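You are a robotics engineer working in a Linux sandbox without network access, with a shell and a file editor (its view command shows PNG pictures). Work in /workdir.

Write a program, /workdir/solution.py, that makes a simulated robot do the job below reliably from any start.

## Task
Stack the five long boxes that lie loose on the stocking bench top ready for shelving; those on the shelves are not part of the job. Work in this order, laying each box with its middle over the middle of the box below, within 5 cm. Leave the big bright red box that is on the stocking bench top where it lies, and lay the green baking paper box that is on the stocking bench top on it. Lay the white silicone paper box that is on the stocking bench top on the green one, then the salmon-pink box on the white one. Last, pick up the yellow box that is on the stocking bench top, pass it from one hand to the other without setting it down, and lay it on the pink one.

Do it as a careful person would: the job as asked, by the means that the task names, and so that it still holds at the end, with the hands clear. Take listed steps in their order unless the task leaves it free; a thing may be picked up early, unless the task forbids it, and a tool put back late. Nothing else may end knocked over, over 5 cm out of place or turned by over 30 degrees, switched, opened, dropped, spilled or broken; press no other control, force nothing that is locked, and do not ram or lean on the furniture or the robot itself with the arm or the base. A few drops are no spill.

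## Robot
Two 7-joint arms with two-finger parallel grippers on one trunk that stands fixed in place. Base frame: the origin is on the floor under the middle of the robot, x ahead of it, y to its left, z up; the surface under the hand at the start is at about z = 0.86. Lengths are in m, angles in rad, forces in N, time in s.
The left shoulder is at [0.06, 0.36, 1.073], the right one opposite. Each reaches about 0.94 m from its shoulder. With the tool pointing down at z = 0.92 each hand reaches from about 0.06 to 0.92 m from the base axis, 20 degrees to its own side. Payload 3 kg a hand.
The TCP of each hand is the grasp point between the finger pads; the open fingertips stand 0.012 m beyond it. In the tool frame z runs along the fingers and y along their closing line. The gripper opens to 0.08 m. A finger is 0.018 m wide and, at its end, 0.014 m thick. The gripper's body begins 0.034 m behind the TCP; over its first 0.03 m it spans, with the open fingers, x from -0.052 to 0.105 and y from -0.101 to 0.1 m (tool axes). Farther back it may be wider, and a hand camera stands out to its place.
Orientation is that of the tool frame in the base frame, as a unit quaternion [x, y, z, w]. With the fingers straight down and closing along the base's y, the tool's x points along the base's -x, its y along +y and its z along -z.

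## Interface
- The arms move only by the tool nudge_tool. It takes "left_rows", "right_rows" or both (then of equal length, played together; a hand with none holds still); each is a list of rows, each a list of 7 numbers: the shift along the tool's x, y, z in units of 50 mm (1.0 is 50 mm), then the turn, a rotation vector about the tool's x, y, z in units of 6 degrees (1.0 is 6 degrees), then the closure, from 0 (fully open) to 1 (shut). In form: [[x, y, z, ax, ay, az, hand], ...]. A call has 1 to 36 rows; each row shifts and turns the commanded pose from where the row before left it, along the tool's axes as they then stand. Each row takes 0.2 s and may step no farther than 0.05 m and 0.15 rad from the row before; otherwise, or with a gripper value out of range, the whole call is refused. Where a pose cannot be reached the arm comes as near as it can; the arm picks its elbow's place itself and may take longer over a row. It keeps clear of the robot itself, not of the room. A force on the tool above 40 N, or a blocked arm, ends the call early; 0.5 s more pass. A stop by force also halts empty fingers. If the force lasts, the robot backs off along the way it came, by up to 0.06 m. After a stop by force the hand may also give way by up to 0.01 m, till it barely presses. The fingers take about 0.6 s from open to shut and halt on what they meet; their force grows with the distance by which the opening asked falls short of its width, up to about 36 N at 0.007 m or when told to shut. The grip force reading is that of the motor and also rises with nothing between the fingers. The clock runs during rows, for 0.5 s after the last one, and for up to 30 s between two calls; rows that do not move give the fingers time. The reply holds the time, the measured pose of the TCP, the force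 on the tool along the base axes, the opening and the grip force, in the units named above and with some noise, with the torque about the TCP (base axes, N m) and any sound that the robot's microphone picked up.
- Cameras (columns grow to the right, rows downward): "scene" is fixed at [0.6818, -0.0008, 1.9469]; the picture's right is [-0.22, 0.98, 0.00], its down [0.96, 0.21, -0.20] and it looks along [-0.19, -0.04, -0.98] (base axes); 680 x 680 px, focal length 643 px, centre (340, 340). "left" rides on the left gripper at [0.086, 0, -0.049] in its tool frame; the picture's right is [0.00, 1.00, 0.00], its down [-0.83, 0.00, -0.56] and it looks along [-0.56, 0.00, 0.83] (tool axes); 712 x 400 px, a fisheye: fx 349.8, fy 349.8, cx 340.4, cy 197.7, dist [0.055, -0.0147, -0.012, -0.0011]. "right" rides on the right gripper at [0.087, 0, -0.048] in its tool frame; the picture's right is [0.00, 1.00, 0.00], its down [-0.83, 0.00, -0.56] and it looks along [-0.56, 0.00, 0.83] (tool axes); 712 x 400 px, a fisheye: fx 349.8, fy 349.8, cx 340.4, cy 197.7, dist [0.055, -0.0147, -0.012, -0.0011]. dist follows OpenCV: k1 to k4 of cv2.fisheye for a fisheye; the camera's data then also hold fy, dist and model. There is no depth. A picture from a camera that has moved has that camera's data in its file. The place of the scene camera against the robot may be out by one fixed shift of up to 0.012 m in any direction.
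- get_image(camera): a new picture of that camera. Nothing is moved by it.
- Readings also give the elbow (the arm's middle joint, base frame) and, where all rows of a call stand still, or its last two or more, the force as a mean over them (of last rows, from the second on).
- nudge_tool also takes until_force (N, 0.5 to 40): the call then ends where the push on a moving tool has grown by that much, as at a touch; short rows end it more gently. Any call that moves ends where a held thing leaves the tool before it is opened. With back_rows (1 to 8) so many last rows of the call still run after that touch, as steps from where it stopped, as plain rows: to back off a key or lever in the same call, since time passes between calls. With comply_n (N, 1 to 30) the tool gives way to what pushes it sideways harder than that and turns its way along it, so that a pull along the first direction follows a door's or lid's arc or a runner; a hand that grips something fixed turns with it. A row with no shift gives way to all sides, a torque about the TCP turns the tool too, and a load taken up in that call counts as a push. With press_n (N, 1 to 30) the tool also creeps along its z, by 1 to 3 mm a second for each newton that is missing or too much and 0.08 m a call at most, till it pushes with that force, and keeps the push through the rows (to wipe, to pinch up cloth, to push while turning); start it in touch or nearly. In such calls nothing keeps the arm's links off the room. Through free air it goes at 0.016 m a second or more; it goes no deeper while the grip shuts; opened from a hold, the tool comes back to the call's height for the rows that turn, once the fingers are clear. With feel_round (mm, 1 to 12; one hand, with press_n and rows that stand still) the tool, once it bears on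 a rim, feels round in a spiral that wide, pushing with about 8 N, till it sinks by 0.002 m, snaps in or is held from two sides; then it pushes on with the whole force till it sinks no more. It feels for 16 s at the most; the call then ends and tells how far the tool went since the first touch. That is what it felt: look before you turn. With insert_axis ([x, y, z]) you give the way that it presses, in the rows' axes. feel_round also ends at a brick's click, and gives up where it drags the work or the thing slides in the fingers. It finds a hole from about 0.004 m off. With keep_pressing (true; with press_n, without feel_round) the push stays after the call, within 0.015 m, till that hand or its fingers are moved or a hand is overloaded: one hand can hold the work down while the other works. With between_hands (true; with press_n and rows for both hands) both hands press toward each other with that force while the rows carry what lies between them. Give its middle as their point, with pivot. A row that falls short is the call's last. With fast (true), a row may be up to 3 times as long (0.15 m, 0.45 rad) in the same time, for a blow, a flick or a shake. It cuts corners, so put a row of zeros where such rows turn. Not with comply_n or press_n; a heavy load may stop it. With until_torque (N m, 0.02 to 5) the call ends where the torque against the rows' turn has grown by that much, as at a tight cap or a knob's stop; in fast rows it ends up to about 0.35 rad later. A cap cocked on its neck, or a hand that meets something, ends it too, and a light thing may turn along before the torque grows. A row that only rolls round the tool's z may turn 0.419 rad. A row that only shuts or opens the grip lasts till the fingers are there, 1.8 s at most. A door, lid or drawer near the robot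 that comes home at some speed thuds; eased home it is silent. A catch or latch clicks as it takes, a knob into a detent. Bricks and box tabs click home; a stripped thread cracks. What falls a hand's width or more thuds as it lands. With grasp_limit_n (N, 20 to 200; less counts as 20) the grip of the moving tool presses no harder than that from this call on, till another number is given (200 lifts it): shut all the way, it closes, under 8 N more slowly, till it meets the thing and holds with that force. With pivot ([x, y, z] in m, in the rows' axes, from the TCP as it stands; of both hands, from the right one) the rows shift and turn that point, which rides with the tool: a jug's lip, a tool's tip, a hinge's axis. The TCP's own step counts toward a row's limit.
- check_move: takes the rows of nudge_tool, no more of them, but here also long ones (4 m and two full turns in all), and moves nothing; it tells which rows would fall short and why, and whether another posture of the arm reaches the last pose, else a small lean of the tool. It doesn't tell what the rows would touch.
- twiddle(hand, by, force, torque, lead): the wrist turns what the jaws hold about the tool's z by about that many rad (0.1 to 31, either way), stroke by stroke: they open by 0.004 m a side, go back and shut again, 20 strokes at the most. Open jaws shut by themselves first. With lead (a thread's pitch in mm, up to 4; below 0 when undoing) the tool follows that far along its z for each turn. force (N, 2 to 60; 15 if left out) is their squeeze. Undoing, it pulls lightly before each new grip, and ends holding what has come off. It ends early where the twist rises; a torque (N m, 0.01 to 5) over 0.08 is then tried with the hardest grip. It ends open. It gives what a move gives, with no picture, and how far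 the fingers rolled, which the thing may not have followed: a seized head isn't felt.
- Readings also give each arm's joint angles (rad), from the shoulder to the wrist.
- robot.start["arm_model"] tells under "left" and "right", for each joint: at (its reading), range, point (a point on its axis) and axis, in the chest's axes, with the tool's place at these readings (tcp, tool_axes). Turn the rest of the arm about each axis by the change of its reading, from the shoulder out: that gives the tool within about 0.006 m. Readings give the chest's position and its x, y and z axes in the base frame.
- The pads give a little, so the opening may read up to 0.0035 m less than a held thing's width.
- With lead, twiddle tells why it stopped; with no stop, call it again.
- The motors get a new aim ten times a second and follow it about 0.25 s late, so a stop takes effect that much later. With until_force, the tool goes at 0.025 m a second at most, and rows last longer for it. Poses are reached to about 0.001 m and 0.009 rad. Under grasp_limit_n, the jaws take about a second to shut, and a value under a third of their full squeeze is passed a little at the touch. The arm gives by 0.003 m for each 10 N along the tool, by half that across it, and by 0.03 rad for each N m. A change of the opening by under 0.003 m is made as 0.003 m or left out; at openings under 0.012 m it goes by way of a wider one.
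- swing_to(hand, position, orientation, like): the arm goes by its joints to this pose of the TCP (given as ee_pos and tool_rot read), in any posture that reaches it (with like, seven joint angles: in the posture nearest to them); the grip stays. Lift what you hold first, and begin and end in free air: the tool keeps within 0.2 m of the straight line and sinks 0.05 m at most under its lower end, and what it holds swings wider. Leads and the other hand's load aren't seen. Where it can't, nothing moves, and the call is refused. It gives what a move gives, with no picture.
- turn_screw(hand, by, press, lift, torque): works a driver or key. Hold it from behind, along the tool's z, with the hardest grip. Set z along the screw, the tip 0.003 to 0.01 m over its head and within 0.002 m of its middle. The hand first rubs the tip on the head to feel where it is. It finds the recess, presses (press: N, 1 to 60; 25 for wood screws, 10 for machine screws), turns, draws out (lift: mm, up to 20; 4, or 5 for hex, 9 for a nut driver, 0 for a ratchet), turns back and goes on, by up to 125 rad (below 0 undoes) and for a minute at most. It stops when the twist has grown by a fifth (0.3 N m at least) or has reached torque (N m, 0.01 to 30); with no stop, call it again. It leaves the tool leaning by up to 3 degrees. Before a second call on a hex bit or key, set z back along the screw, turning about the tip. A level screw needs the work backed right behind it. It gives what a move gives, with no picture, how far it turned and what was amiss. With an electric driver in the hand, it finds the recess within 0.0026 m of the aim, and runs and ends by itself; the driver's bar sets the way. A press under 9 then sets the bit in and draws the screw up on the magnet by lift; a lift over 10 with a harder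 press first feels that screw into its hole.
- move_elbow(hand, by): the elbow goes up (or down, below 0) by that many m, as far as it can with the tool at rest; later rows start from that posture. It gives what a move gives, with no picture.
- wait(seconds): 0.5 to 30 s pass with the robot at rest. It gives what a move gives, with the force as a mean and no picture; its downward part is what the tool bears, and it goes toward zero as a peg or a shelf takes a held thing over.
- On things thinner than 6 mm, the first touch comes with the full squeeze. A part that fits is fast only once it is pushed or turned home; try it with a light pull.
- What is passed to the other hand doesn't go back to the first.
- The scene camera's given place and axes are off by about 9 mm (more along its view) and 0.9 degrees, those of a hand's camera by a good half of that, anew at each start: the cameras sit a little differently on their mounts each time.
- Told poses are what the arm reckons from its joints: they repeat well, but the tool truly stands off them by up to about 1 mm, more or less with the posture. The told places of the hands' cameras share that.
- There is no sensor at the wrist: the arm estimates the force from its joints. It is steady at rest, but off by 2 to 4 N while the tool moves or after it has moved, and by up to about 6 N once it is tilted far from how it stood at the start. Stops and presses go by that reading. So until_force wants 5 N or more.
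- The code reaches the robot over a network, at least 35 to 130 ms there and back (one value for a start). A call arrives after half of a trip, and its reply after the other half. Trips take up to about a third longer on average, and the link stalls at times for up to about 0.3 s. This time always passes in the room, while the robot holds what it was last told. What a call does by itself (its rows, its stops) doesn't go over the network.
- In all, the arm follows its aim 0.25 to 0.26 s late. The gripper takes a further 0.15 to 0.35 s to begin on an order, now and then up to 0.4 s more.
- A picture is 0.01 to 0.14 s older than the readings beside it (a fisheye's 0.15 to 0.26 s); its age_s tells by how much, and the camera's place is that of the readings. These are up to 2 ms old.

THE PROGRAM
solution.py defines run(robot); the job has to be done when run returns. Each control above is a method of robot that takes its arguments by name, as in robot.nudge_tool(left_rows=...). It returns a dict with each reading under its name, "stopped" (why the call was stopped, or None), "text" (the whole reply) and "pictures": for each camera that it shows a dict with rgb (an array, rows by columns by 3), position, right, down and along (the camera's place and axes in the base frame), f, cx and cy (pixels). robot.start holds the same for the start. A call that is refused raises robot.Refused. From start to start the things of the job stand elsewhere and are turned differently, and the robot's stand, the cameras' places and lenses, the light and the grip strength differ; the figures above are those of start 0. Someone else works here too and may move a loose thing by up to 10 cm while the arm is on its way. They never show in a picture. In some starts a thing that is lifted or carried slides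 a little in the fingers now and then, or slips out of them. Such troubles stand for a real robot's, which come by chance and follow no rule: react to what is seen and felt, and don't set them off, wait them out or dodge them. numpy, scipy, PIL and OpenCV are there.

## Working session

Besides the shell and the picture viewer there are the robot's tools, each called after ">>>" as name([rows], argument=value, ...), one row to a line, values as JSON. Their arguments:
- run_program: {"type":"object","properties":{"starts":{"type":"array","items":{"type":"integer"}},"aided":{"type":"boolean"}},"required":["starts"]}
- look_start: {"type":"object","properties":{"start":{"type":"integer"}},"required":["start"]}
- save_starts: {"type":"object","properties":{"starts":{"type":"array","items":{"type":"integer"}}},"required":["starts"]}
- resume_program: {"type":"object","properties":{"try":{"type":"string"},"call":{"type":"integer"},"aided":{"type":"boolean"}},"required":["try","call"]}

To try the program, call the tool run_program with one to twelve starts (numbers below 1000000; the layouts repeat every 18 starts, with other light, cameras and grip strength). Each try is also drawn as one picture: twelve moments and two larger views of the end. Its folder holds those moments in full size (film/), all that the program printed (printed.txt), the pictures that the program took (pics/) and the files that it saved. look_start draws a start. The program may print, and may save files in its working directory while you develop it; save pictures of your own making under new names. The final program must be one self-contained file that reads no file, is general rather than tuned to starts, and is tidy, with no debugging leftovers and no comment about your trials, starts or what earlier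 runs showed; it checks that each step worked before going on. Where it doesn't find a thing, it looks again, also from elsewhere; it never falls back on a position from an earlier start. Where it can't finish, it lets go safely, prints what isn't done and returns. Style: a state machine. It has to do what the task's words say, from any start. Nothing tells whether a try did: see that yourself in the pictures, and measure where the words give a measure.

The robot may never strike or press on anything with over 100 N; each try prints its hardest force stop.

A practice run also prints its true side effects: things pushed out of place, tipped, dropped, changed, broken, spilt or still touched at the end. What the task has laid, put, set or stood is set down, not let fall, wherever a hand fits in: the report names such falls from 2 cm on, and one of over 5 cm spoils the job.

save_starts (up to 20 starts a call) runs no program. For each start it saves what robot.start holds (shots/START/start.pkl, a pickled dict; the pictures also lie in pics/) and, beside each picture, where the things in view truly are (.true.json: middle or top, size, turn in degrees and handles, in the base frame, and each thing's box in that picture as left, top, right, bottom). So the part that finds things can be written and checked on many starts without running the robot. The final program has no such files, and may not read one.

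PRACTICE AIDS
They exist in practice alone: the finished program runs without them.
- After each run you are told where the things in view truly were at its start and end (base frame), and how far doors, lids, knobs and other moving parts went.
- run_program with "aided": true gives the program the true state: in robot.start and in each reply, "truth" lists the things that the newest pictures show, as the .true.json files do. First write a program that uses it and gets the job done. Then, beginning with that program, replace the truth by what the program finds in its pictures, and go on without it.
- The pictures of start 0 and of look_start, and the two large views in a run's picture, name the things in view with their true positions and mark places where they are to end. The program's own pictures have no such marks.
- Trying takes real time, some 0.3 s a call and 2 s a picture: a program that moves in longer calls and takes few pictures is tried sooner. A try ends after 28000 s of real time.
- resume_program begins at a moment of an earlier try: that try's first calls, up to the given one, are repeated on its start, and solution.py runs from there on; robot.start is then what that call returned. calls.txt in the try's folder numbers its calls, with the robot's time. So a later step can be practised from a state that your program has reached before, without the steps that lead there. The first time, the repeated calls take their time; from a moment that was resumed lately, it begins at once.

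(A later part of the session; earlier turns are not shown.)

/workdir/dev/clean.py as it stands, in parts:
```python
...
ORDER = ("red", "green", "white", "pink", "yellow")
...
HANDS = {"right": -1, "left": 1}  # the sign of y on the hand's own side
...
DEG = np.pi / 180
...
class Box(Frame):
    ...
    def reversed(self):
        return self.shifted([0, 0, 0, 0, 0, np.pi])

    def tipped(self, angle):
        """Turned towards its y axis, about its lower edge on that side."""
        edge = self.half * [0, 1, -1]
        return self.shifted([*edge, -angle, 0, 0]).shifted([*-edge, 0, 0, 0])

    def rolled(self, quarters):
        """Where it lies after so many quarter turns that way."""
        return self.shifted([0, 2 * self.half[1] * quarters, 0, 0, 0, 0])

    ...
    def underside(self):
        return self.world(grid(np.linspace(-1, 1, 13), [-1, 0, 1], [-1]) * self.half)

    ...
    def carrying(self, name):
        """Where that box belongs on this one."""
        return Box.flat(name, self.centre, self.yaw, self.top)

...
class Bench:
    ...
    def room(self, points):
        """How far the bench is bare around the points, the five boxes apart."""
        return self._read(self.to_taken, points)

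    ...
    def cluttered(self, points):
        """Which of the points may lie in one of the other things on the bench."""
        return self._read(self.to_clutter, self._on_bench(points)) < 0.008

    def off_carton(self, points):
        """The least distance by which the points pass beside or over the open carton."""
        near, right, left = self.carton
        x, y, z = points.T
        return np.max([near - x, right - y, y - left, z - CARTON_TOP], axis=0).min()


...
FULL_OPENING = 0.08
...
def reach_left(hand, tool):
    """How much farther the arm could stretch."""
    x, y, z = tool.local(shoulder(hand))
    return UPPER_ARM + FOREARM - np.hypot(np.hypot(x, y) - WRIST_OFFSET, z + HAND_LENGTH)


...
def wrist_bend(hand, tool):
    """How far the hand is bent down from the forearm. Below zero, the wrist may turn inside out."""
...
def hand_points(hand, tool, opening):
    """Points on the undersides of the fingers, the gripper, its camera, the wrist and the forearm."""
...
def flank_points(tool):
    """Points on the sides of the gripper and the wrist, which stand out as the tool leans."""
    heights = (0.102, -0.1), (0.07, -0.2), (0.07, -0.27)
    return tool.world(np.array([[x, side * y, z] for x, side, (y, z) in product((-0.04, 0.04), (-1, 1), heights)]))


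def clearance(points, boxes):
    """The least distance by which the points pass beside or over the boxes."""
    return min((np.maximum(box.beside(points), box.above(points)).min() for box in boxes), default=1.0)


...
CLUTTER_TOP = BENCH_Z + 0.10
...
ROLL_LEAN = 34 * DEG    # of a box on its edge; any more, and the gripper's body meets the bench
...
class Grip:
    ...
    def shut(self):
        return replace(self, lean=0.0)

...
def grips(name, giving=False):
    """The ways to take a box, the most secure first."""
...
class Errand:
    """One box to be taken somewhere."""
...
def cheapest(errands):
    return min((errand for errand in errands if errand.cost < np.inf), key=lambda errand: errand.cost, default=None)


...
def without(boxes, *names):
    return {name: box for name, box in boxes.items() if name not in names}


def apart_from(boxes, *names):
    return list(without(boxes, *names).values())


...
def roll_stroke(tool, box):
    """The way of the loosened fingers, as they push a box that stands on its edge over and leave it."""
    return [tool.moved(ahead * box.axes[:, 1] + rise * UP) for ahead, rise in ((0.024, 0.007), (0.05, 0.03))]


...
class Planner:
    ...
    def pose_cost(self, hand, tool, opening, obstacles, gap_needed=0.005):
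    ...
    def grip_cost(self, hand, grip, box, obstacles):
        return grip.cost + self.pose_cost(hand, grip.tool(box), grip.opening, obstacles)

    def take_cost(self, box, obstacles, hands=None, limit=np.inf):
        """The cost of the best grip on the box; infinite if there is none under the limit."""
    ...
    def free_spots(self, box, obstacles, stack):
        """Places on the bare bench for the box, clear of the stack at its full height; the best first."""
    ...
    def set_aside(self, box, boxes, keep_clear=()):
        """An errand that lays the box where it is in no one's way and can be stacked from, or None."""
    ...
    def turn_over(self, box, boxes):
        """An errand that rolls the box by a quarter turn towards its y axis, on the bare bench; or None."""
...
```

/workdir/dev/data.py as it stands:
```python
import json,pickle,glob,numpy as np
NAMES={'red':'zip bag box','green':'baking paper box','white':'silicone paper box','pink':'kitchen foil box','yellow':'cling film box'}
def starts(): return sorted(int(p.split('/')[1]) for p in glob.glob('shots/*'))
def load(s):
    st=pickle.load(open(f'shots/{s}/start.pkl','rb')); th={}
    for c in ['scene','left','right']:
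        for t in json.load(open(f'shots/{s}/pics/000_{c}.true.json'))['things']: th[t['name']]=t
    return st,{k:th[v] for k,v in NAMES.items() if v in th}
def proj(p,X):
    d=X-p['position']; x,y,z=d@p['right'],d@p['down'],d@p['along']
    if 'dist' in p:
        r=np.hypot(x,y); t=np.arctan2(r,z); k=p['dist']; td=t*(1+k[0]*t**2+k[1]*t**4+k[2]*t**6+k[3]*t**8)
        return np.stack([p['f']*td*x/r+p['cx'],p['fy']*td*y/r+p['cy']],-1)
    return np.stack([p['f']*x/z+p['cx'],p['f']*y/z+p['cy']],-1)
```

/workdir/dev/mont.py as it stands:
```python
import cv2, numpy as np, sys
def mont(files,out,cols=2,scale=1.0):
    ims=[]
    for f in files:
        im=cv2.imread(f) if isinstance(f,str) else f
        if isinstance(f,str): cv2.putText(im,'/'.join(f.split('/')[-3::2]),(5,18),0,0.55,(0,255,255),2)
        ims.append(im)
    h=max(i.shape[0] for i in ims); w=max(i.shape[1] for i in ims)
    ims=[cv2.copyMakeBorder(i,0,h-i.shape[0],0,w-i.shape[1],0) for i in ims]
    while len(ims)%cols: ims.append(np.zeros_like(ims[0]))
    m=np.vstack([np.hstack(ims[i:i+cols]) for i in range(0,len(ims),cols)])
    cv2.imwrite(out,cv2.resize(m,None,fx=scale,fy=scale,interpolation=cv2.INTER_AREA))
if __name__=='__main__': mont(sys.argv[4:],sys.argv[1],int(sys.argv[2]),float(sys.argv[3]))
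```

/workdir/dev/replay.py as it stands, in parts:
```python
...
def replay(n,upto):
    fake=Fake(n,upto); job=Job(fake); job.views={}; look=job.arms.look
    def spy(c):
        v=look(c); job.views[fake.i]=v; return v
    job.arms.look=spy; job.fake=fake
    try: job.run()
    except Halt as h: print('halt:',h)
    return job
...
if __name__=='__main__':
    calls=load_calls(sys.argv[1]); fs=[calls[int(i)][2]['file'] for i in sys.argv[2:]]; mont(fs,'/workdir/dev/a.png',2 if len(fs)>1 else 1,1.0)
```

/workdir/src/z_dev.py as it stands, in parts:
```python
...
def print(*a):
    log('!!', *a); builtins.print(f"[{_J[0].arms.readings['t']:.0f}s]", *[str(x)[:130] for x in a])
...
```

View /workdir/runs/065_start2007/film.png

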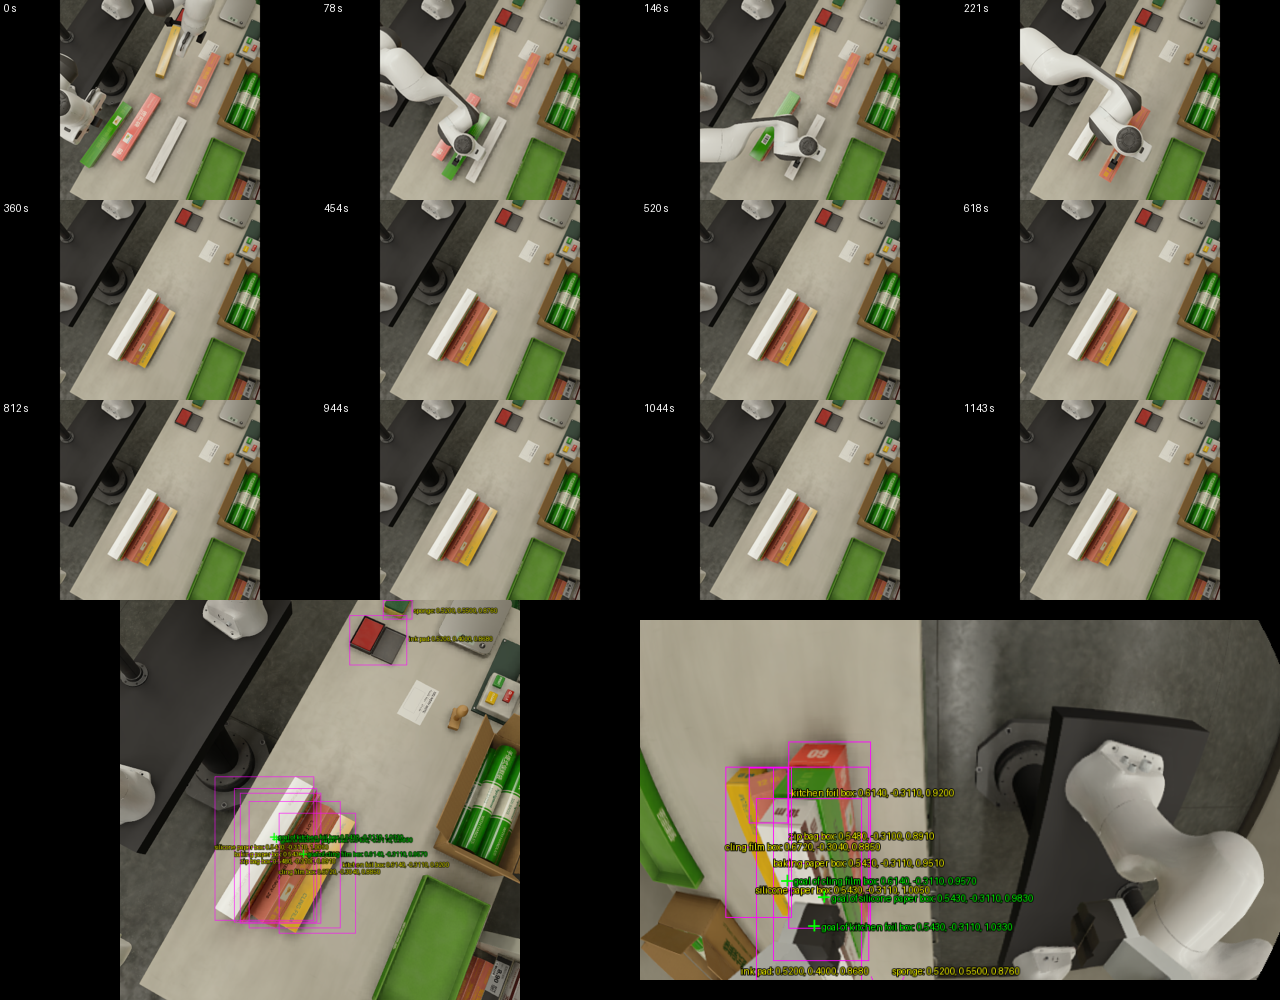

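```bash
cd /workdir && cat runs/065_start2007/printed.txt | head -30; head -80 runs/065_start2007/log.txt | cut -c1-220
```

```text
[28s] Setback in aim: the right hand did not get there: stopped in row 10 (right hand): the held thing left the tool; the commanded pose
[61s] The green box has rolled over and cannot be turned back; it is stacked as it lies.
[112s] Setback in aim: the right hand did not get there: stopped in row 5 (right hand): the held thing left the tool; the commanded pose 
[150s] Setback in aim: the right hand did not get there: stopped in row 7 (right hand): the held thing left the tool; the commanded pose 
[289s] Setback in lay: the right hand did not get there: injected in row 5 of 13
[320s] Setback in lay: the right hand did not get there: injected in row 1 of 15
[360s] Setback in plan: the pink box is not to be seen
[380s] Setback in pull: the yellow box would not be drawn aside: stopped in row 13 (right hand): the force on the tool passed its limit a
[421s] Setback in plan: the pink box is not to be seen
[454s] Setback in plan: the pink box is not to be seen
[487s] Setback in plan: the pink box is not to be seen
[520s] Setback in plan: the pink box is not to be seen
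[553s] Setback in plan: the pink box is not to be seen
[585s] Setback in plan: the pink box is not to be seen
[618s] Setback in plan: the pink box is not to be seen
[650s] Setback in plan: the pink box is not to be seen
[682s] Setback in plan: the pink box is not to be seen
[715s] Setback in plan: the pink box is not to be seen
[747s] Setback in plan: the pink box is not to be seen
[779s] Setback in plan: the pink box is not to be seen
[812s] Setback in plan: the pink box is not to be seen
[845s] Setback in plan: the pink box is not to be seen
[878s] Setback in plan: the pink box is not to be seen
[911s] Setback in plan: the pink box is not to be seen
[944s] Setback in plan: the pink box is not to be seen
[977s] Setback in plan: the pink box is not to be seen
[1010s] Setback in plan: the pink box is not to be seen
[1044s] Setback in plan: the pink box is not to be seen
[1077s] Setback in plan: the pink box is not to be seen
[1110s] Setback in plan: the pink box is not to be seen
survey    t7 call5 cpu4.4 r(0.552,-0.309,0.891,86,0.0)e[1,-1,0,-0.1,t0] g(0.435,-0.413,0.889,84,0.0)e[1,-1,0,-0.3,t0] y(0.505,0.148,0.885,-82,0.0)e[-4,2,0,0.5,t0] p(0.758,0.083,0.887,-90,0.0)e[-3,3,-1,-0.1,t0] w(0.739,-0
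plan      t7 call5 cpu0.1 green right stack c1.5 grip[-1.0, 0.0, 0.019, 0.08, 0.0, 0.0] goal [ 0.552 -0.309  0.951] 86 meet None
sight     t14 call7 cpu0.7 g(0.434,-0.414,0.889,84,0.0)e[0,-0,0,-0.2,t0]
grasp     t24 call14 cpu0.3 held g(0.434,-0.414,0.919,84,0.3)e[0,-0,0,-0.0,t0] F17.3 q[0.408, -0.304, -0.597, 2.77, -0.288, 0.644, -1.4]
   stop call 15 stopped in row 10 (right hand): the held thing left the tool; the commanded pose is now th at [0.655, -0.3396, 0.9895] F [0.1, -0.5, -1.3]
!! Setback in aim: the right hand did not get there: stopped in row 10 (right hand): the held thing left the tool; the commanded pose is now the measured one
recover   t32 call17 cpu0.0 
survey    t35 call19 cpu1.9 r(0.551,-0.309,0.891,86,0.0)e[1,-0,0,0.0,t0] g(0.621,-0.370,0.889,86,0.0)e[1,-1,0,-0.1,t90] y(0.505,0.148,0.885,-82,0.0)e[-4,2,0,0.4,t0] p(0.758,0.083,0.887,-90,0.0)e[-3,3,-1,-0.1,t0] w(0.738,
plan      t35 call19 cpu2.1 green right pull c3.4 press-1,0,0 by [ 0.02 -0.    0.  ]
sight     t42 call21 cpu0.5 g(0.620,-0.370,0.889,86,0.0)e[1,-0,0,0.1,t90]
   stop call 23 stopped in row 9 (right hand): the force on the tool changed by as much as was asked; the  at [0.6099, -0.3695, 0.9312] F [0.9, 0.9, -0.1]
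   MOVED green call 24 t 49.2 [0.619, -0.371, 0.889] 86.0 -> [0.639, -0.372, 0.889] 84.0 tilt 90 L [0.3699, 0.5804, 1.2] R [0.6311, -0.3705, 0.9306]
pull      t52 call26 cpu0.0 g(0.641,-0.371,0.889,86,0.0)e[1,-1,0,2.1,t90]
verify    t54 call28 cpu0.1 g(0.639,-0.372,0.889,85,0.0)e[0,-0,0,0.8,t90]
plan      t54 call28 cpu0.2 green right stack c2.7 grip[-1.0, 0.0, 0.019, 0.07, 0.0, 0.0] goal [ 0.551 -0.309  0.951] 86 meet None
sight     t57 call30 cpu0.3 g(0.640,-0.373,0.889,85,0.0)e[-1,-1,0,0.6,t90]
!! The green box has rolled over and cannot be turned back; it is stacked as it lies.
inspect   t61 call32 cpu6.2 green FELL? tilt 90 -> stack [(1, 0.17), (0, 0.01)]
sight     t71 call34 cpu0.3 g(0.640,-0.372,0.889,85,0.0)e[-0,-1,0,0.5,t90]
grasp     t82 call42 cpu0.4 held g(0.641,-0.371,0.920,85,0.4)e[2,-0,1,-0.1,t90] F17.4 q[0.92, 0.496, -0.988, 2.072, 0.548, 0.857, -1.869]
aim       t84 call45 cpu0.8 held g(0.710,-0.319,0.987,86,0.2)e[1,-1,1,0.2,t90] F17.6 q[0.852, 0.586, -0.944, 1.728, 0.532, 1.103, -1.766]
   stop call 49 stopped in row 8 (right hand): the force on the tool changed by as much as was asked; the  at [0.5504, -0.3111, 0.9554] F [-0.8, 1.2, -3.4]
lay       t95 call52 cpu0.3 g(0.551,-0.309,0.951,86,0.0)e[3,-0,0,0.0,t90]
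verify    t97 call54 cpu0.1 g(0.550,-0.312,0.951,86,0.0)e[0,-0,0,0.0,t90]
plan      t97 call54 cpu0.0 white right stack c0.4 grip[-1.0, 0.0, 0.023, 0.08, 0.0, 0.0] goal [ 0.55  -0.312  1.005] 86 meet None
sight     t100 call56 cpu0.5 w(0.737,-0.340,0.885,88,0.0)e[2,-1,0,0.3,t0]
grasp     t110 call63 cpu0.3 held w(0.737,-0.342,0.916,89,0.3)e[1,-1,1,0.5,t0] F17.1 q[0.728, 0.766, -0.86, 1.649, 0.658, 1.038, -1.888]
   stop call 64 stopped in row 5 (right hand): the held thing left the tool; the commanded pose is now the at [0.7105, -0.3191, 0.9984] F [-0.2, 0.5, -2.5]
!! Setback in aim: the right hand did not get there: stopped in row 5 (right hand): the held thing left the tool; the commanded pose is now the measured one
recover   t115 call66 cpu0.0 
survey    t119 call68 cpu1.5 r(0.551,-0.309,0.891,86,0.0)e[1,-0,0,0.0,t0] g(0.550,-0.312,0.951,86,0.0)e[0,-0,0,0.0,t90] y(0.505,0.148,0.885,-82,0.0)e[-4,2,0,0.4,t0] p(0.758,0.083,0.887,-90,0.0)e[-3,3,-1,-0.1,t0] w(0.728,
plan      t119 call68 cpu0.0 white right stack c0.4 grip[-1.0, 0.0, 0.023, 0.08, 0.0, 0.0] goal [ 0.55  -0.312  1.005] 86 meet None
sight     t124 call70 cpu0.5 w(0.726,-0.335,0.885,88,0.0)e[0,-1,0,-0.0,t0]
inspect   t134 call74 cpu0.2 white FELL? tilt 0 -> stack [(1, -0.05), (0, 0.01), (-1, 0.01), (0, -0.0)]
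sight     t138 call76 cpu0.4 w(0.726,-0.335,0.885,88,0.0)e[-0,-1,0,0.0,t0]
grasp     t148 call83 cpu0.4 held w(0.726,-0.333,0.916,88,0.4)e[1,-1,1,0.1,t0] F16.8 q[2.417, -0.77, -2.217, 1.7, -0.707, 1.037, -1.093]
   stop call 84 stopped in row 7 (right hand): the held thing left the tool; the commanded pose is now the at [0.7095, -0.3244, 1.0474] F [1.3, 0.5, -0.7]
!! Setback in aim: the right hand did not get there: stopped in row 7 (right hand): the held thing left the tool; the commanded pose is now the measured one
recover   t153 call86 cpu0.0 
survey    t157 call88 cpu1.6 r(0.551,-0.309,0.891,86,0.0)e[1,-0,0,0.0,t0] g(0.550,-0.312,0.951,86,0.0)e[0,-0,0,0.0,t90] y(0.505,0.148,0.885,-82,0.0)e[-4,2,0,0.4,t0] p(0.758,0.083,0.887,-90,0.0)e[-3,3,-1,-0.1,t0] w(0.717,
plan      t157 call88 cpu0.0 white right stack c0.4 grip[-1.0, 0.0, 0.023, 0.08, 0.0, 0.0] goal [ 0.55  -0.312  1.005] 86 meet None
sight     t162 call90 cpu0.5 w(0.716,-0.321,0.885,86,0.0)e[2,-1,0,0.1,t0]
inspect   t172 call94 cpu0.2 white FELL? tilt 0 -> stack [(1, -0.04), (0, -0.01), (-1, 0.01), (0, -0.0)]
sight     t176 call96 cpu0.5 w(0.716,-0.321,0.885,86,0.0)e[2,-1,0,0.1,t0]
grasp     t186 call103 cpu0.4 held w(0.715,-0.322,0.916,86,0.3)e[1,-0,1,0.3,t0] F17.0 q[0.873, 0.775, -0.976, 1.74, 0.737, 1.035, -1.878]
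aim       t189 call106 cpu0.4 held w(0.709,-0.323,1.046,86,0.2)e[0,-1,1,0.3,t0] F16.9 q[0.962, 0.609, -1.126, 1.66, 0.578, 1.243, -1.792]
   stop call 110 stopped in row 8 (right hand): the force on the tool changed by as much as was asked; the  at [0.5497, -0.3095, 1.0059] F [0.8, 0.8, -2.1]
lay       t200 call113 cpu0.3 w(0.550,-0.312,1.005,86,0.0)e[0,-1,0,0.0,t0]
verify    t202 call115 cpu0.1 w(0.549,-0.313,1.005,86,0.0)e[-1,-0,0,0.5,t0]
plan      t202 call115 cpu0.2 pink right stack c4.8 grip[1.0, 0.0, 0.023, 0.08, 0.0, 11.0] goal [ 0.549 -0.313  1.058] -94 meet None
sight     t205 call117 cpu0.2 p(0.756,0.080,0.887,-90,0.0)e[-0,1,-1,-0.0,t0]
grasp     t215 call124 cpu0.4 held p(0.758,0.082,0.916,-90,10.8)e[-2,1,1,-0.1,t6] F15.9 q[0.956, 1.222, -0.885, 0.817, 0.764, 1.192, -1.206]
aim       t221 call127 cpu0.6 held p(0.710,-0.324,1.097,-93,0.4)e[-1,1,0,0.5,t4] F15.7 q[0.988, 0.621, -1.229, 1.559, 0.588, 1.382, -1.803]
   stop call 131 stopped in row 9 (right hand): the force on the tool changed by as much as was asked; the  at [0.5499, -0.3154, 1.0598] F [-1.0, -0.2, -2.0]
lay       t232 call134 cpu0.4 p(0.549,-0.313,1.058,-94,0.0)e[-1,0,1,-0.5,t0]
verify    t234 call136 cpu0.1 p(0.550,-0.315,1.058,-93,0.0)e[1,1,1,-0.3,t0]
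plan      t234 call136 cpu0.1 yellow left stack c3.3 grip[-1.0, 0.047, 0.018, 0.08, 14.0, 0.0] goal [ 0.55  -0.315  1.11 ] -93 meet [0.53 0.16 0.96]
sight     t240 call139 cpu0.2 y(0.509,0.141,0.885,-82,0.0)e[4,4,0,0.2,t0]
grasp     t251 call146 cpu0.4 held y(0.509,0.141,0.915,-82,0.3)e[4,0,-0,0.3,t0] F17.1 q[0.545, 0.0, -0.199, 2.536, 0.428, 0.532, -1.443]
pass_over t278 call159 cpu0.3 held y(0.530,0.159,0.951,-90,1.3)e[5,1,-4,0.3,t0] F17.5 q[0.548, 0.426, 0.239, 1.845, 0.127, 0.721, -0.904]
aim       t286 call162 cpu1.0 held y(0.710,-0.317,1.150,-93,0.1)e[0,1,-1,-0.5,t4] F17.5 q[-0.077, 0.276, 0.014, 1.485, 0.222, 1.388, -1.616]
   stop call 163 injected in row 5 of 13 at [0.6346, -0.3587, 1.1463] F [0.5, 0.0, -0.3]
   FELL yellow {'centre': [0.656, -0.317, 0.885], 'yaw': -93.0, 'tilt': 0}
!! Setback in lay: the right hand did not get there: injected in row 5 of 13
recover   t291 call165 cpu0.0 
survey    t294 call167 cpu1.1 r(0.551,-0.309,0.891,86,0.0)e[1,-0,0,0.0,t0] g(0.550,-0.312,0.951,86,0.0)e[0,-0,1,0.0,t90] w(0.549,-0.313,1.005,86,0.0)e[-1,1,1,0.5,t0] p(0.550,-0.315,1.058,-93,0.0)e[1,1,1,-0.3,t0] y(0.658,
plan      t294 call167 cpu10.9 pink right aside c1.0 grip[1.0, 0.0, 0.023, 0.08, 0.0, 0.0] goal [ 0.84  -0.34   0.888] -90 meet None
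sight     t309 call169 cpu0.3 p(0.550,-0.315,1.058,-94,0.0)e[1,1,1,-0.9,t0]
grasp     t318 call176 cpu0.5 held p(0.550,-0.313,1.087,-94,0.2)e[-1,1,0,0.3,t0] F18.3 q[-0.052, -0.183, 0.138, 2.22, 0.023, 1.105, -1.433]
   stop call 177 injected in row 1 of 15 at [0.6344, -0.323, 1.0926] F [0.0, 0.4, 0.4]
   FELL pink {'centre': [0.613, -0.319, 0.924], 'yaw': -93.0, 'tilt': 143}
!! Setback in lay: the right hand did not get there: injected in row 1 of 15
recover   t323 call179 cpu0.0 
survey    t360 call199 cpu5.7 r(0.551,-0.309,0.891,86,0.0)e[1,-0,0,0.0,t0] g(0.550,-0.312,0.951,86,0.0)e[-0,-5,0,-1.0,t90] w(0.549,-0.313,1.005,86,0.0)e[-1,-5,0,-0.5,t0] y(0.667,-0.315,0.885,87,0.0)e[2,-2,0,0.1,t0] cam {
!! Setback in plan: the pink box is not to be seen
recover   t360 call199 cpu0.0 
survey    t365 call203 cpu1.5 r(0.551,-0.309,0.891,86,0.0)e[1,-0,0,0.0,t0] g(0.550,-0.312,0.951,86,0.0)e[-0,-5,0,-1.0,t90] w(0.549,-0.313,1.005,86,0.0)e[-1,-5,0,-0.5,t0] y(0.667,-0.315,0.885,87,0.0)e[2,-2,0,0.1,t0] p(0.6
plan      t365 call203 cpu2.1 yellow right pull c8.6 press-1,0,36 by [0.01 0.2  0.  ]
sight     t371 call205 cpu0.4 y(0.666,-0.317,0.885,88,0.0)e[0,-1,0,0.6,t0]
   stop call 207 stopped in row 8 (right hand): the force on the tool changed by as much as was asked; the  at [0.6659, -0.3163, 0.9258] F [0.7, 0.5, -1.6]
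```

```bash
cd /workdir && cat dev/t_roll.py; echo ------; cat dev/base.py; echo -----; cat dev/replay.py | head -60
```

```text
import sys; sys.path.insert(0,'dev')
from replay import *
calls=load_calls(sys.argv[1])
for i in range(int(sys.argv[2]),int(sys.argv[3])+1):
    k,kw,r=calls[i]; h='left' if 'left_rows' in kw else 'right'
    t=[t for t in r.get('truth') or [] if t['name']==NAMES[sys.argv[4]]]
    if k=='nudge_tool':
        R=Rotation.from_quat(r[h+'_tool_rot']).as_matrix()
        print(i,h,len(kw[h+'_rows']),kw.get('until_force'),r[h+'_ee_pos'],'lean %.1f'%(np.arccos(-R[2,2])/DEG),'w',r[h+'_gripper_width'],'g',r[h+'_grasp_force'],'F',r[h+'_contact_force'],'T',r[h+'_ft_torque'],(r['stopped'] or '')[:40],t and (t[0]['centre'],t[0]['yaw'],t[0]['tilt']))
    else: print(i,k,kw,t and (t[0]['centre'],t[0]['yaw'],t[0]['tilt']))
------
import numpy as np, pickle
from scipy.spatial.transform import Rotation as Rot

def pose(r, h):
    return np.array(r[h+'_ee_pos']), Rot.from_quat(r[h+'_tool_rot']).as_matrix()
def down(yaw, tilt=0.0):
    x=np.array([np.cos(yaw),np.sin(yaw),0]); z=np.array([0,0,-1.0])
    return np.column_stack([x,np.cross(z,x),z])@Rot.from_rotvec([0,tilt,0]).as_matrix()
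def rows(p0,R0,p1,R1,g,step=0.04,turn=0.13,n=None):
    w=Rot.from_matrix(R0.T@R1).as_rotvec()
    n=n or max(1,int(np.ceil(max(np.linalg.norm(p1-p0)/step,np.linalg.norm(w)/turn))))
    out=[];R=R0
    for i in range(n):
        out.append([float(v) for v in [*(R.T@(p1-p0)/n/0.05),*(w/n/np.radians(6)),g]])
        R=R@Rot.from_rotvec(w/n).as_matrix()
    return out
class Bot:
    def __init__(s,robot):
        s.robot=robot; s.r=robot.start; s.g={'left':0.,'right':0.}; s.truth={}; s.note(s.r)
    def note(s,r):
        if 'left_ee_pos' in r: s.r=r
        t=r.get('truth')
        if t:
            for x in (t if isinstance(t,list) else t.get('things',[])): s.truth[x['name']]=x
        return r
    def move(s,h,p,R,step=0.04,**kw):
        p0,R0=pose(s.r,h)
        rr=rows(p0,R0,np.array(p,float),R,s.g[h],step)
        for i in range(0,len(rr),36):
            r=s.note(s.robot.nudge_tool(**{h+'_rows':rr[i:i+36]},**kw))
        p1,R1=pose(r,h)
        print('move',h,np.round(p,3),'err',np.round((p1-p)*1000,1),round(np.degrees(Rot.from_matrix(R1.T@R).magnitude()),2),r['stopped'],'F',r[h+'_contact_force'],'T',r[h+'_ft_torque'],'w',r[h+'_gripper_width'],r[h+'_grasp_force'],'q',r[h+'_joint angles'],'t',r['t'])
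        return r
    def grip(s,h,g,**kw):
        s.g[h]=g
        r=s.note(s.robot.nudge_tool(**{h+'_rows':[[0,0,0,0,0,0,g]]*3},**kw))
        print('grip',h,g,r[h+'_ee_pos'],'w',r[h+'_gripper_width'],r[h+'_grasp_force'],'F',r[h+'_contact_force'],'t',r['t'])
        return r
    def weigh(s,h):
        r=s.note(s.robot.wait(seconds=1)); print('weigh',h,r[h+'_contact_force'],r[h+'_ft_torque'],r[h+'_gripper_width'],r[h+'_grasp_force']); return r
    def look(s,c):
        return s.note(s.robot.get_image(camera=c))
-----
"""Replay a try's calls into the current code, up to a call; keeps the job and all views."""
import sys,glob,json,pickle; sys.path.insert(0,'/workdir/dev')
from mont import mont
from data import NAMES
exec(open('/workdir/dev/clean.py').read())
class Halt(BaseException): pass
def folder(n): return glob.glob(f'/workdir/runs/{int(n):03d}_*' if isinstance(n,int) else f'/workdir/runs/{int(n.split(":")[0]):03d}_start{n.split(":")[1]}')[0]
def pic(f):
    p=json.load(open(f[:-4]+'.json')); p={k:(np.array(v) if k in('position','right','down','along') else v) for k,v in p.items()}
    p['rgb']=cv2.imread(f)[...,::-1].copy(); p['file']=f; return p
def load_calls(n):
    d=folder(n); calls=pickle.load(open(d+'/calls.pkl','rb'))
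    files=sorted((f for f in glob.glob(d+'/pics/*.png')),key=lambda f:int(f.split('/')[-1].split('_')[0]))
    first=[f for f in files if '/000_' in f]; rest=[f for f in files if '/000_' not in f]
    calls[0][2]['pictures']={f.split('_')[-1][:-4]:pic(f) for f in first}
    for k,kw,r in calls:
        if k=='get_image' and rest: f=rest.pop(0); assert kw['camera'] in f; r['file']=f
    return calls
class Fake:
    class Refused(Exception): pass
    def __init__(s,n,upto): s.calls=load_calls(n); s.start=s.calls[0][2]; s.i=0; s.upto=upto; s.truth={}; s.note(s.start)
    def note(s,r):
        for t in r.get('truth') or []:
            for n,m in NAMES.items():
                if t['name']==m: s.truth[n]=t
    def __getattr__(s,k):
        def f(**kw):
            s.i+=1
            if s.i>s.upto or s.i>=len(s.calls): raise Halt('limit')
            kk,kkw,r=s.calls[s.i]
            if kk!=k or set(kw)!=set(kkw) or kw.get('camera')!=kkw.get('camera'): raise Halt(f'mismatch at {s.i}: {k} {kk}')
            if 'file' in r: r['pictures']={kw['camera']:pic(r['file'])}
            s.note(r); return r
        return f
def replay(n,upto):
    fake=Fake(n,upto); job=Job(fake); job.views={}; look=job.arms.look
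    def spy(c):
        v=look(c); job.views[fake.i]=v; return v
    job.arms.look=spy; job.fake=fake
    try: job.run()
    except Halt as h: print('halt:',h)
    return job
def tbox(calls,i,n):
    for k,kw,r in calls[i::-1]:
        for t in r.get('truth') or []:
            if t['name']==NAMES[n]: return Box(np.array(t['centre']),turn(t['yaw']*DEG*UP),n),t['tilt']
def job_at(calls,i,like=None):
    """The job as it stood when call i (a picture) was made, and that view."""
    job=Job(type('R',(),{'start':calls[0][2]})); r=calls[i][2]
    job.arms.readings=next(c[2] for c in calls[i::-1] if 't' in c[2]); st=r.get('state')
    if st:
        job.boxes={n:Box(c,a,n) for n,(c,a) in st['boxes'].items()}; job.hand=st['hand']; job.held=st['held'] and Box(*st['held'])
        for n,(e,b) in st['cams'].items(): job.arms.cameras[n].error=e; job.arms.cameras[n].bench=b
    elif like: job.arms.cameras=like.arms.cameras
    cam=calls[i][1]['camera']
    return job,job.arms.view(cam,{'pictures':{cam:pic(r['file'])}})
def draw(view,fits=(),boxes=(),mask=False):
    im=np.ascontiguousarray(view.lens['rgb'][...,::-1]).copy()
    if mask:
        P=grid(np.arange(0,1.3,.01),np.arange(-1,1,.01),[0.9]); s=view.shows(P)
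```

```bash
cd /workdir && cat > dev/t_r9.py <<'EOF'
import sys; sys.path.insert(0,'dev')
from replay import *
from collections import Counter
job=replay('65:2007',31)
P=job.planner; boxes=job.boxes
for n,b in boxes.items(): print(n,np.round(b.centre,3),round(b.yaw/DEG))
box=boxes['green']; obstacles=apart_from(boxes,'green')
for bx in (box,box.reversed()):
    takes=[]
    for hand,way in product(HANDS,(1,-1)):
        shallow=(g for g in grips('green') if g.way==way and g.depth<0.02 and not g.tilt)
        takes.append(cheapest(Errand('green',hand,g,bx,P.grip_cost(hand,g,bx,obstacles)) for g in shallow))
    takes=list(filter(None,takes)); print([(t.hand,t.grip,round(t.cost,1)) for t in takes])
    C=Counter()
    spots=list(P.free_spots(bx,obstacles,boxes['red'])); print(len(spots),'spots')
    for spot in spots:
        for place in (spot.rolled(-1),spot.reversed().rolled(-1)):
            if not(P.bench.room(place.underside()).min()>0.005): C['room']+=1; continue
            if not clearance(place.underside(),obstacles)>0.012: C['clear']+=1; continue
            for t in takes:
                grip=t.grip.shut(); hand=t.hand
                leaning=grip.tool(place.tipped(ROLL_LEAN)); why=None
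                for tool in (*roll_stroke(leaning,place),leaning,grip.tool(place)):
                    pts=np.vstack([hand_points(hand,tool,FULL_OPENING),flank_points(tool)])
                    if reach_left(hand,tool)>0.44: why='fold'
                    elif P.bench.cluttered(pts[pts[:,2]<CLUTTER_TOP]).any(): why='clutter'
                    elif P.bench.off_carton(pts)<0.02: why='carton'
                    elif clearance(pts,obstacles)<0.01: why='boxes'
                    else:
                        c=P.pose_cost(hand,tool,FULL_OPENING,obstacles,0.01)
                        if c>2: why='inf reach' if reach_left(hand,tool)<0.02 else 'twist' if c==np.inf else 'cost'
                    if why: break
                C[why]+=1
                if why=='cost': print(np.round(place.centre,2),round(place.yaw/DEG),round(c,1),'bend',round(wrist_bend(hand,tool)/DEG),'reach',round(reach_left(hand,tool),3))
    print(C)
EOF
python3 dev/t_r9.py 2>&1 | tail -60
```

```text
Setback in aim: the right hand did not get there: stopped in row 10 (right hand): the held thing left the tool; the commanded pose is now the measured one
halt: limit
red [ 0.551 -0.309  0.891] 86
green [ 0.64  -0.373  0.889] 85
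yellow [0.505 0.148 0.885] -82
pink [0.758 0.083 0.888] -90
white [ 0.738 -0.341  0.885] 88
[('right', Grip(way=1, offset=0, depth=0.019, opening=0.07, tilt=0.0, lean=0.0), np.float64(3.6)), ('right', Grip(way=-1, offset=0, depth=0.019, opening=0.07, tilt=0.0, lean=0.0), np.float64(2.7))]
30 spots
Counter({'room': 30, 'clear': 30})
[('right', Grip(way=1, offset=0, depth=0.019, opening=0.07, tilt=0.0, lean=0.0), np.float64(2.7)), ('right', Grip(way=-1, offset=0, depth=0.019, opening=0.07, tilt=0.0, lean=0.0), np.float64(3.6))]
30 spots
Counter({'room': 30, 'clear': 30})
```

```bash
cd /workdir && cat > dev/t_r9b.py <<'EOF'
import sys; sys.path.insert(0,'dev')
from replay import *
from collections import Counter
job=replay('65:2007',31)
P=job.planner; boxes=job.boxes
box=boxes['green']
for bx in (box,box.reversed()):
  for o in ('white','pink','yellow'):
    roll=P.turn_over(bx,without(boxes,o))
    print(o,roll and (np.round(roll.goal.centre,2),round(roll.goal.yaw/DEG)))
    if roll:
        keep=[roll.goal.rolled(q) for q in range(4)]
        obstacles=apart_from(boxes,o)
        spots=list(P.free_spots(boxes[o],[*obstacles,*keep],boxes['red'])); print(len(spots),'spots')
        pile=[boxes['red']]
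        for name in ORDER[1:ORDER.index(o)+1]: pile.append(pile[-1].carrying(name))
        pile.pop()
        for s in spots[:12]: print(np.round(s.centre,2),round(s.yaw/DEG),[round(P.take_cost(s,obstacles+pile,[h],9),2) for h in HANDS])
        print(P.set_aside(boxes[o],boxes,keep))
B=P.bench
im=np.dstack([np.uint8(np.clip(B.to_taken*2000,0,255)),np.uint8(B.to_clutter==0)*200,np.uint8(B.to_paper==0)*200])
cv2.imwrite('dev/a.png',cv2.resize(im,None,fx=2.5,fy=2.5,interpolation=cv2.INTER_NEAREST))
EOF
python3 dev/t_r9b.py 2>&1 | tail -70
```

```text
[ 0.84 -0.12  0.89] 90 [inf, inf]
[ 0.84 -0.1   0.89] 90 [inf, inf]
[ 0.84 -0.14  0.89] 90 [np.float64(5.08), inf]
[ 0.84 -0.16  0.89] 90 [np.float64(4.15), inf]
[ 0.86 -0.12  0.89] 90 [inf, inf]
[ 0.84 -0.18  0.89] 90 [np.float64(3.33), inf]
[ 0.86 -0.14  0.89] 90 [inf, inf]
[ 0.86 -0.1   0.89] 90 [inf, inf]
[ 0.84 -0.24  0.89] 90 [np.float64(2.42), inf]
[ 0.84 -0.2   0.89] 90 [np.float64(2.73), inf]
[ 0.86 -0.24  0.89] 90 [np.float64(5.77), inf]
[ 0.84 -0.22  0.89] 90 [np.float64(2.66), inf]
None
yellow (array([0.64, 0.12, 0.89]), 90)
28 spots
[ 0.86 -0.28  0.88] 90 [inf, inf]
[ 0.86 -0.3   0.88] 90 [inf, inf]
[ 0.84 -0.28  0.88] 90 [inf, inf]
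[ 0.84 -0.26  0.88] 90 [inf, inf]
[ 0.86 -0.32  0.88] 90 [inf, inf]
[0.86 0.   0.88] 90 [inf, inf]
[0.86 0.02 0.88] 90 [inf, inf]
[ 0.86 -0.02  0.88] 90 [inf, inf]
[0.86 0.04 0.88] 90 [inf, inf]
[ 0.86 -0.04  0.88] 90 [inf, inf]
[ 0.86 -0.26  0.88] 90 [inf, inf]
[ 0.86 -0.06  0.88] 90 [inf, inf]
None
white (array([ 0.8 , -0.36,  0.89]), 90)
9 spots
[0.86 0.04 0.88] 90 [inf, inf]
[0.62 0.1  0.88] 90 [np.float64(1.3), np.float64(1.3)]
[0.62 0.1  0.88] 105 [np.float64(1.38), np.float64(1.38)]
[0.62 0.12 0.88] 105 [np.float64(1.38), np.float64(1.38)]
[0.62 0.12 0.88] 90 [np.float64(1.3), np.float64(1.3)]
[0.62 0.14 0.88] 90 [np.float64(1.3), np.float64(1.3)]
[0.62 0.14 0.88] 105 [np.float64(1.38), np.float64(1.38)]
[0.62 0.16 0.88] 90 [np.float64(1.3), np.float64(1.3)]
[0.62 0.16 0.88] 105 [np.float64(1.38), np.float64(1.38)]
None
pink (array([0.73, 0.05, 0.89]), 60)
32 spots
[ 0.84 -0.12  0.89] 90 [inf, inf]
[ 0.84 -0.1   0.89] 90 [inf, inf]
[ 0.84 -0.14  0.89] 90 [np.float64(5.08), inf]
[ 0.84 -0.16  0.89] 90 [np.float64(4.15), inf]
[ 0.86 -0.12  0.89] 90 [inf, inf]
[ 0.84 -0.18  0.89] 90 [np.float64(3.33), inf]
[ 0.86 -0.14  0.89] 90 [inf, inf]
[ 0.86 -0.1   0.89] 90 [inf, inf]
[ 0.84 -0.24  0.89] 90 [np.float64(2.42), inf]
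[ 0.84 -0.2   0.89] 90 [np.float64(2.73), inf]
[ 0.86 -0.24  0.89] 90 [np.float64(5.77), inf]
[ 0.84 -0.22  0.89] 90 [np.float64(2.66), inf]
None
yellow (array([0.64, 0.12, 0.89]), 90)
28 spots
[ 0.86 -0.28  0.88] 90 [inf, inf]
[ 0.86 -0.3   0.88] 90 [inf, inf]
[ 0.84 -0.28  0.88] 90 [inf, inf]
[ 0.84 -0.26  0.88] 90 [inf, inf]
[ 0.86 -0.32  0.88] 90 [inf, inf]
[0.86 0.   0.88] 90 [inf, inf]
[0.86 0.02 0.88] 90 [inf, inf]
[ 0.86 -0.02  0.88] 90 [inf, inf]
[0.86 0.04 0.88] 90 [inf, inf]
[ 0.86 -0.04  0.88] 90 [inf, inf]
[ 0.86 -0.26  0.88] 90 [inf, inf]
[ 0.86 -0.06  0.88] 90 [inf, inf]
None
```

```bash
cd /workdir && cat src/z_dev.py; cat dev/t_plan.py; sed -n 1,25p runs/065_start2007/calls.txt | cut -c1-150
```

```text
# ---- development wrapper
import builtins, pickle, time as _time, traceback
_LOG = open('log.txt', 'w')
_N = {'red':'zip bag box','green':'baking paper box','white':'silicone paper box','pink':'kitchen foil box','yellow':'cling film box'}
def log(*a): builtins.print(*a, file=_LOG, flush=True)
_J = []
_INJECT = 0
_MEDDLE = 0
_UPSET = 0
def print(*a):
    log('!!', *a); builtins.print(f"[{_J[0].arms.readings['t']:.0f}s]", *[str(x)[:130] for x in a])
_P = []; _bp = bottom_print
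def bottom_print(view, box, face, others):
    v = _bp(view, box, face, others); _P.append((face, round(float(v), 2))); return v
_uf = Arms.unfold
def _unfold(a, h):
    log('!! UNFOLD', h, a.readings[h+'_joint angles']); _uf(a, h)
Arms.unfold = _unfold
class _Spy:
    def __init__(s, robot):
        s._r = robot; s.start = robot.start; s.Refused = robot.Refused; s.calls = []; s.truth = {}; s.note('start', {}, robot.start)
        s.rng = np.random.default_rng(int(np.asarray(robot.start['pictures']['scene']['rgb']).sum())); s.budget = _INJECT; s.state = ''
    def note(s, k, kw, r):
        s.calls.append((k, kw, {a: b for a, b in r.items() if a != 'pictures'}))
        for t in r.get('truth') or []:
            for n, m in _N.items():
                if t['name'] == m:
                    o = s.truth.get(n); j = _J[0] if _J else None
                    if o and not (s.state in ('roll', 'staging') and n == j.errand.name) and np.linalg.norm(np.subtract(o['centre'], t['centre'])) > 0.004 and j and n in j.boxes and np.linalg.norm(j.boxes[n].centre - t['centre']) > 0.008:
                        log(f"   MOVED {n} call {len(s.calls)-1} t {r.get('t')} {o['centre']} {o['yaw']} -> {t['centre']} {t['yaw']} tilt {t['tilt']} L {r.get('left_ee_pos')} R {r.get('right_ee_pos')}")
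                    s.truth[n] = t
        if r.get('stopped'):
            h = 'left' if 'left_rows' in kw else 'right'
            log(f"   stop call {len(s.calls)-1} {r['stopped'][:90]} at {r[h+'_ee_pos']} F {r[h+'_contact_force']}")
    def __getattr__(s, k):
        def f(**kw):
            j = _J[0] if _J else None; key = j and j.held and j.hand + '_rows'; hit = False
            if k == 'nudge_tool' and s.budget and key in kw and 'until_force' not in kw and len(kw[key]) >= 7 and kw[key][0][6] == 1:
                rows = kw[key]; side = sum(np.hypot(r[0], r[1]) for r in rows) * 0.05
                if side > 0.1 and s.rng.random() < {'lay': 0.6, 'aim': 0.1}.get(s.state, 0) * {'yellow': 1.6, 'pink': 0.5}.get(j.held.name, 0.2):
                    n = int(s.rng.integers(1, len(rows) - 4)); s.budget -= 1; hit = True
                    kw = {**kw, key: rows[:n] + [[*r[:6], 0.0] for r in rows[n:n + 3]]}
            r = getattr(s._r, k)(**kw)
            if hit: r['stopped'] = f'injected in row {n} of {len(rows)}'
            if k == 'get_image' and j: r['state'] = dict(at=s.state, hand=j.hand, held=j.held and (j.held.centre, j.held.axes, j.held.name), boxes={n: (b.centre, b.axes) for n, b in j.boxes.items()}, cams={n: (c.error.copy(), c.bench) for n, c in j.arms.cameras.items()})
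            s.note(k, kw, r)
            if hit: log('   FELL', j.held.name, {a: b for a, b in (s.truth.get(j.held.name) or {}).items() if a in ('centre', 'yaw', 'tilt')})
            return r
        return f
def _err(spy, b):
    t = spy.truth.get(b.name)
    s = f"{b.name[0]}({b.centre[0]:.3f},{b.centre[1]:.3f},{b.centre[2]:.3f},{b.yaw/DEG:.0f},{b.slope/DEG:.1f})"
    if t:
        e = (b.centre - t['centre']) @ b.axes * 1000
        s += f"e[{e[0]:.0f},{e[1]:.0f},{e[2]:.0f},{wrap(b.yaw/DEG-t['yaw'],180):.1f},t{t['tilt']}]"
    return s
def _meddle(job, spy):
    import copy
    rng = spy.rng; twin = Job.__new__(Job)
    twin.__dict__.update({k: v for k, v in job.__dict__.items() if not callable(v)})
    twin.boxes = dict(job.boxes); twin.untouched = set(); twin.planner = copy.copy(job.planner); twin.planner.taker = None; twin.planner.failed = []
    stack = stack_of(job.boxes); loose = [n for n, b in job.boxes.items() if b not in stack]
    u = rng.random()
    name = 'red' if len(stack) == 1 and u < 0.5 else job.errand.name if u < 0.8 else str(rng.choice(loose))
    box = job.boxes[name]; obstacles = apart_from(job.boxes, name); errand = None
    for _ in range(400):
        a, d = rng.uniform(0, 6.283), rng.uniform(0.02, 0.10)
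        goal = Box.flat(name, box.centre[:2] + d * np.array([np.cos(a), np.sin(a)]), box.yaw + rng.uniform(-20, 20) * DEG * (rng.random() < 0.6))
        if twin.planner.bench.room(goal.underside()).min() > 0.005 and min(o.beside(goal.underside()).min() for o in obstacles) > 0.025:
            errand = twin.planner.carry(box, goal, obstacles, HANDS)
            if errand and abs(wrap(errand.goal.yaw - box.yaw)) < 1 and errand.cost < 4: break
            errand = None
    if not errand: return False
    keep = dict(job.arms.aims); width = {h: FULL_OPENING * (1 - job.arms.closure[h]) for h in HANDS}
    twin.errand, twin.hand = errand, errand.hand
    try:
        if twin.sight() is State.GRASP and twin.grasp() is State.LAY: twin.lay()
    except Setback as e:
        log('   meddling fell short', e); twin.recover(); twin.survey()
    twin.park(*HANDS)
    for h in HANDS:
        twin.arms.set_opening(h, width[h]); twin.travel(h, keep[h])
    b = twin.boxes.get(name, goal)
    log(f'   MOVED by meddling before {spy.state}: {name} by {np.round(b.centre - box.centre, 3)[:2]} {wrap(b.yaw - box.yaw, np.pi) / DEG:.0f} deg, call {len(spy.calls) - 1}')
    return True
def _upset(job, spy):
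    import copy
    rng = spy.rng; twin = Job.__new__(Job); name = job.errand.name
    twin.__dict__.update({k: v for k, v in job.__dict__.items() if not callable(v)})
    twin.boxes = dict(job.boxes); twin.untouched = set(); twin.fallen = set(); twin.planner = copy.copy(job.planner); twin.planner.failed = []
    if rng.random() < 0.5: twin.boxes[name] = twin.boxes[name].reversed()
    done = 0; spy.state = 'staging'
    for _ in range(1 + (rng.random() < 0.25)):
        twin.errand = twin.planner.turn_over(twin.boxes[name], twin.boxes)
        if not twin.errand: break
        twin.hand = twin.errand.hand
        try:
            if twin.sight() is State.GRASP and twin.grasp() is State.ROLL: twin.roll(); twin.verify(); done += 1
        except Setback as e:
            log('!! staging fell short', e); job.held, job.hand = twin.held, twin.hand; done += 1; break
    if done:
        log(f'   FELL staged {name} x{done} call {len(spy.calls) - 1}', {a: b for a, b in (spy.truth.get(name) or {}).items() if a in ('centre', 'yaw', 'tilt')})
        job.boxes.pop(name); job.dropped = name
    return done
def run(robot):
    meddles = [_MEDDLE]; upsets = [_UPSET]
    spy = _Spy(robot); job = Job(spy); _J.append(job)
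    def wrap_state(n):
        f = getattr(job, n)
        def g(*a):
            spy.state = n
            if meddles[0] and n in ('sight', 'grasp') and not job.survey_due and spy.rng.random() < 0.35: meddles[0] -= _meddle(job, spy)
            if upsets[0] and n == 'sight' and job.errand.stacking and job.errand.name not in job.__dict__.setdefault('asked', set()):
                job.asked.add(job.errand.name)
                if spy.rng.random() < {'pink': 0.9}.get(job.errand.name, 0.4) and _upset(job, spy):
                    upsets[0] -= 1; raise Setback('staged')
                spy.state = n
            c = _time.process_time(); r = f(*a); e = job.errand
            s = f"{n:9s} t{job.arms.readings['t']:.0f} call{len(spy.calls)-1} cpu{_time.process_time()-c:.1f} "
            if n == 'survey': s += ' '.join(_err(spy, b) for b in job.boxes.values()) + ' cam ' + str({k: np.round(c.error*[1e3,1e3,1e3,57,57,57],1).tolist() for k, c in job.arms.cameras.items()})
            elif n == 'plan' and r is State.SIGHT and isinstance(e.grip, Press): s += f"{e.name} {e.hand} pull c{e.cost:.1f} press{e.grip.way},{e.grip.offset},{e.grip.tilt/DEG:.0f} by {np.round(e.goal.centre-job.boxes[e.name].centre,2)}"
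            elif n == 'plan' and r is State.SIGHT: s += f"{e.name} {e.hand} {'stack' if e.stacking else 'roll' if e.rolling else 'aside'} c{e.cost:.1f} grip{np.round([e.grip.way,e.grip.offset,e.grip.depth,e.grip.opening,e.grip.tilt/DEG,e.grip.lean/DEG],3).tolist()} goal {np.round(e.goal.centre,3)} {e.goal.yaw/DEG:.0f} meet {e.meeting and np.round(e.meeting.centre,2)}"
            elif n == 'inspect': s += f"{e.name} FELL? tilt {(spy.truth.get(e.name) or {}).get('tilt')} -> {'roll %s by %s' % (np.round(e.goal.centre[:2], 2), e.hand) if e.rolling else 'stack'} {_P}"; _P.clear()
            elif job.held: s += 'held ' + _err(spy, job.held_box()) + f" F{job.arms.readings[job.hand+'_grasp_force']} q{job.arms.readings[job.hand+'_joint angles']}"
            elif e and e.name in job.boxes: s += _err(spy, job.boxes[e.name])
            log(s); return r
        setattr(job, n, g)
    for n in 'survey plan inspect sight pull grasp pass_over aim lay roll verify recover'.split(): wrap_state(n)
    try: job.run()
    except Exception: log(traceback.format_exc()); raise
    finally: pickle.dump(spy.calls, open('calls.pkl', 'wb'))
import sys,time; sys.path.insert(0,'dev')
from data import *; from mont import mont
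exec(open('dev/clean.py').read())
def tbox(n,t): return Box.flat(n,t['centre'],t['yaw']*DEG,t['foot_top_z'][0])
class R:
    def __init__(s,st): s.start=st
class FakeBench:
    def __init__(s,p): s.x,s.y=p
    def inland(s,P): return np.maximum(0,np.minimum(P[...,0]-(s.x-0.353),P[...,1]-(s.y-0.827)))
    def room(s,P): return np.minimum(s.inland(P),np.maximum(0,np.minimum(s.x+0.15-P[...,0],s.y+0.15-P[...,1])))
    def cluttered(s,P): return P[...,0]>s.x+0.14
    def may_lie_on_paper(s,b): return False
    def off_carton(s,P): return np.max([s.x+0.117-P[:,0],s.y-0.025-0.18-P[:,1],P[:,1]-s.y-0.15,P[:,2]-CARTON_TOP],axis=0).min()
if __name__=='__main__':
  for s in range(18):
    st,th=load(s); boxes={n:tbox(n,t) for n,t in th.items()}; pl=Planner(FakeBench(boxes['pink'].centre[:2])); out=''; t0=time.time()
    for i in range(9):
        if len(stack_of(boxes))==5: break
        e=pl.next_errand(boxes)
        if not e: out+=' STUCK'; break
        g=e.grip
        if isinstance(g,Press): out+=f" {e.name[0]}{e.hand[0].upper()}pull{np.round(e.goal.centre-boxes[e.name].centre,2)[:2]}c{e.cost:.1f}"; boxes[e.name]=e.goal; continue
        out+=f" {e.name[0]}{e.hand[0].upper()}"+('' if e.stacking else f">({e.goal.centre[0]:.2f},{e.goal.centre[1]:.2f},{e.goal.yaw/DEG:.0f})")+(f"@({e.meeting.centre[0]:.2f},{e.meeting.centre[1]:.2f})" if e.meeting else f"[{g.offset},{g.depth},{g.opening:.3f},{g.tilt/DEG:.0f},{g.lean/DEG:.0f}]" if g.cost>0.01 else '')+f"c{e.cost:.1f}"
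        boxes[e.name]=e.goal
    print(s,out,f'{time.time()-t0:.1f}s')
1 3.6 s nudge_tool
2 7.4 s nudge_tool
3 7.4 s get_image
4 9.3 s get_image
5 9.4 s get_image
6 14.3 s nudge_tool
7 14.3 s get_image
8 17.0 s nudge_tool
9 17.1 s get_image
10 20.2 s nudge_tool
11 22.7 s nudge_tool
12 24.4 s nudge_tool
13 24.5 s get_image
14 24.6 s get_image
15 28.1 s nudge_tool
16 29.9 s nudge_tool
17 31.6 s nudge_tool
18 34.8 s nudge_tool
19 34.8 s get_image
20 42.4 s nudge_tool
21 42.4 s get_image
22 45.0 s nudge_tool
23 47.3 s nudge_tool
24 49.2 s nudge_tool
25 50.2 s nudge_tool
```

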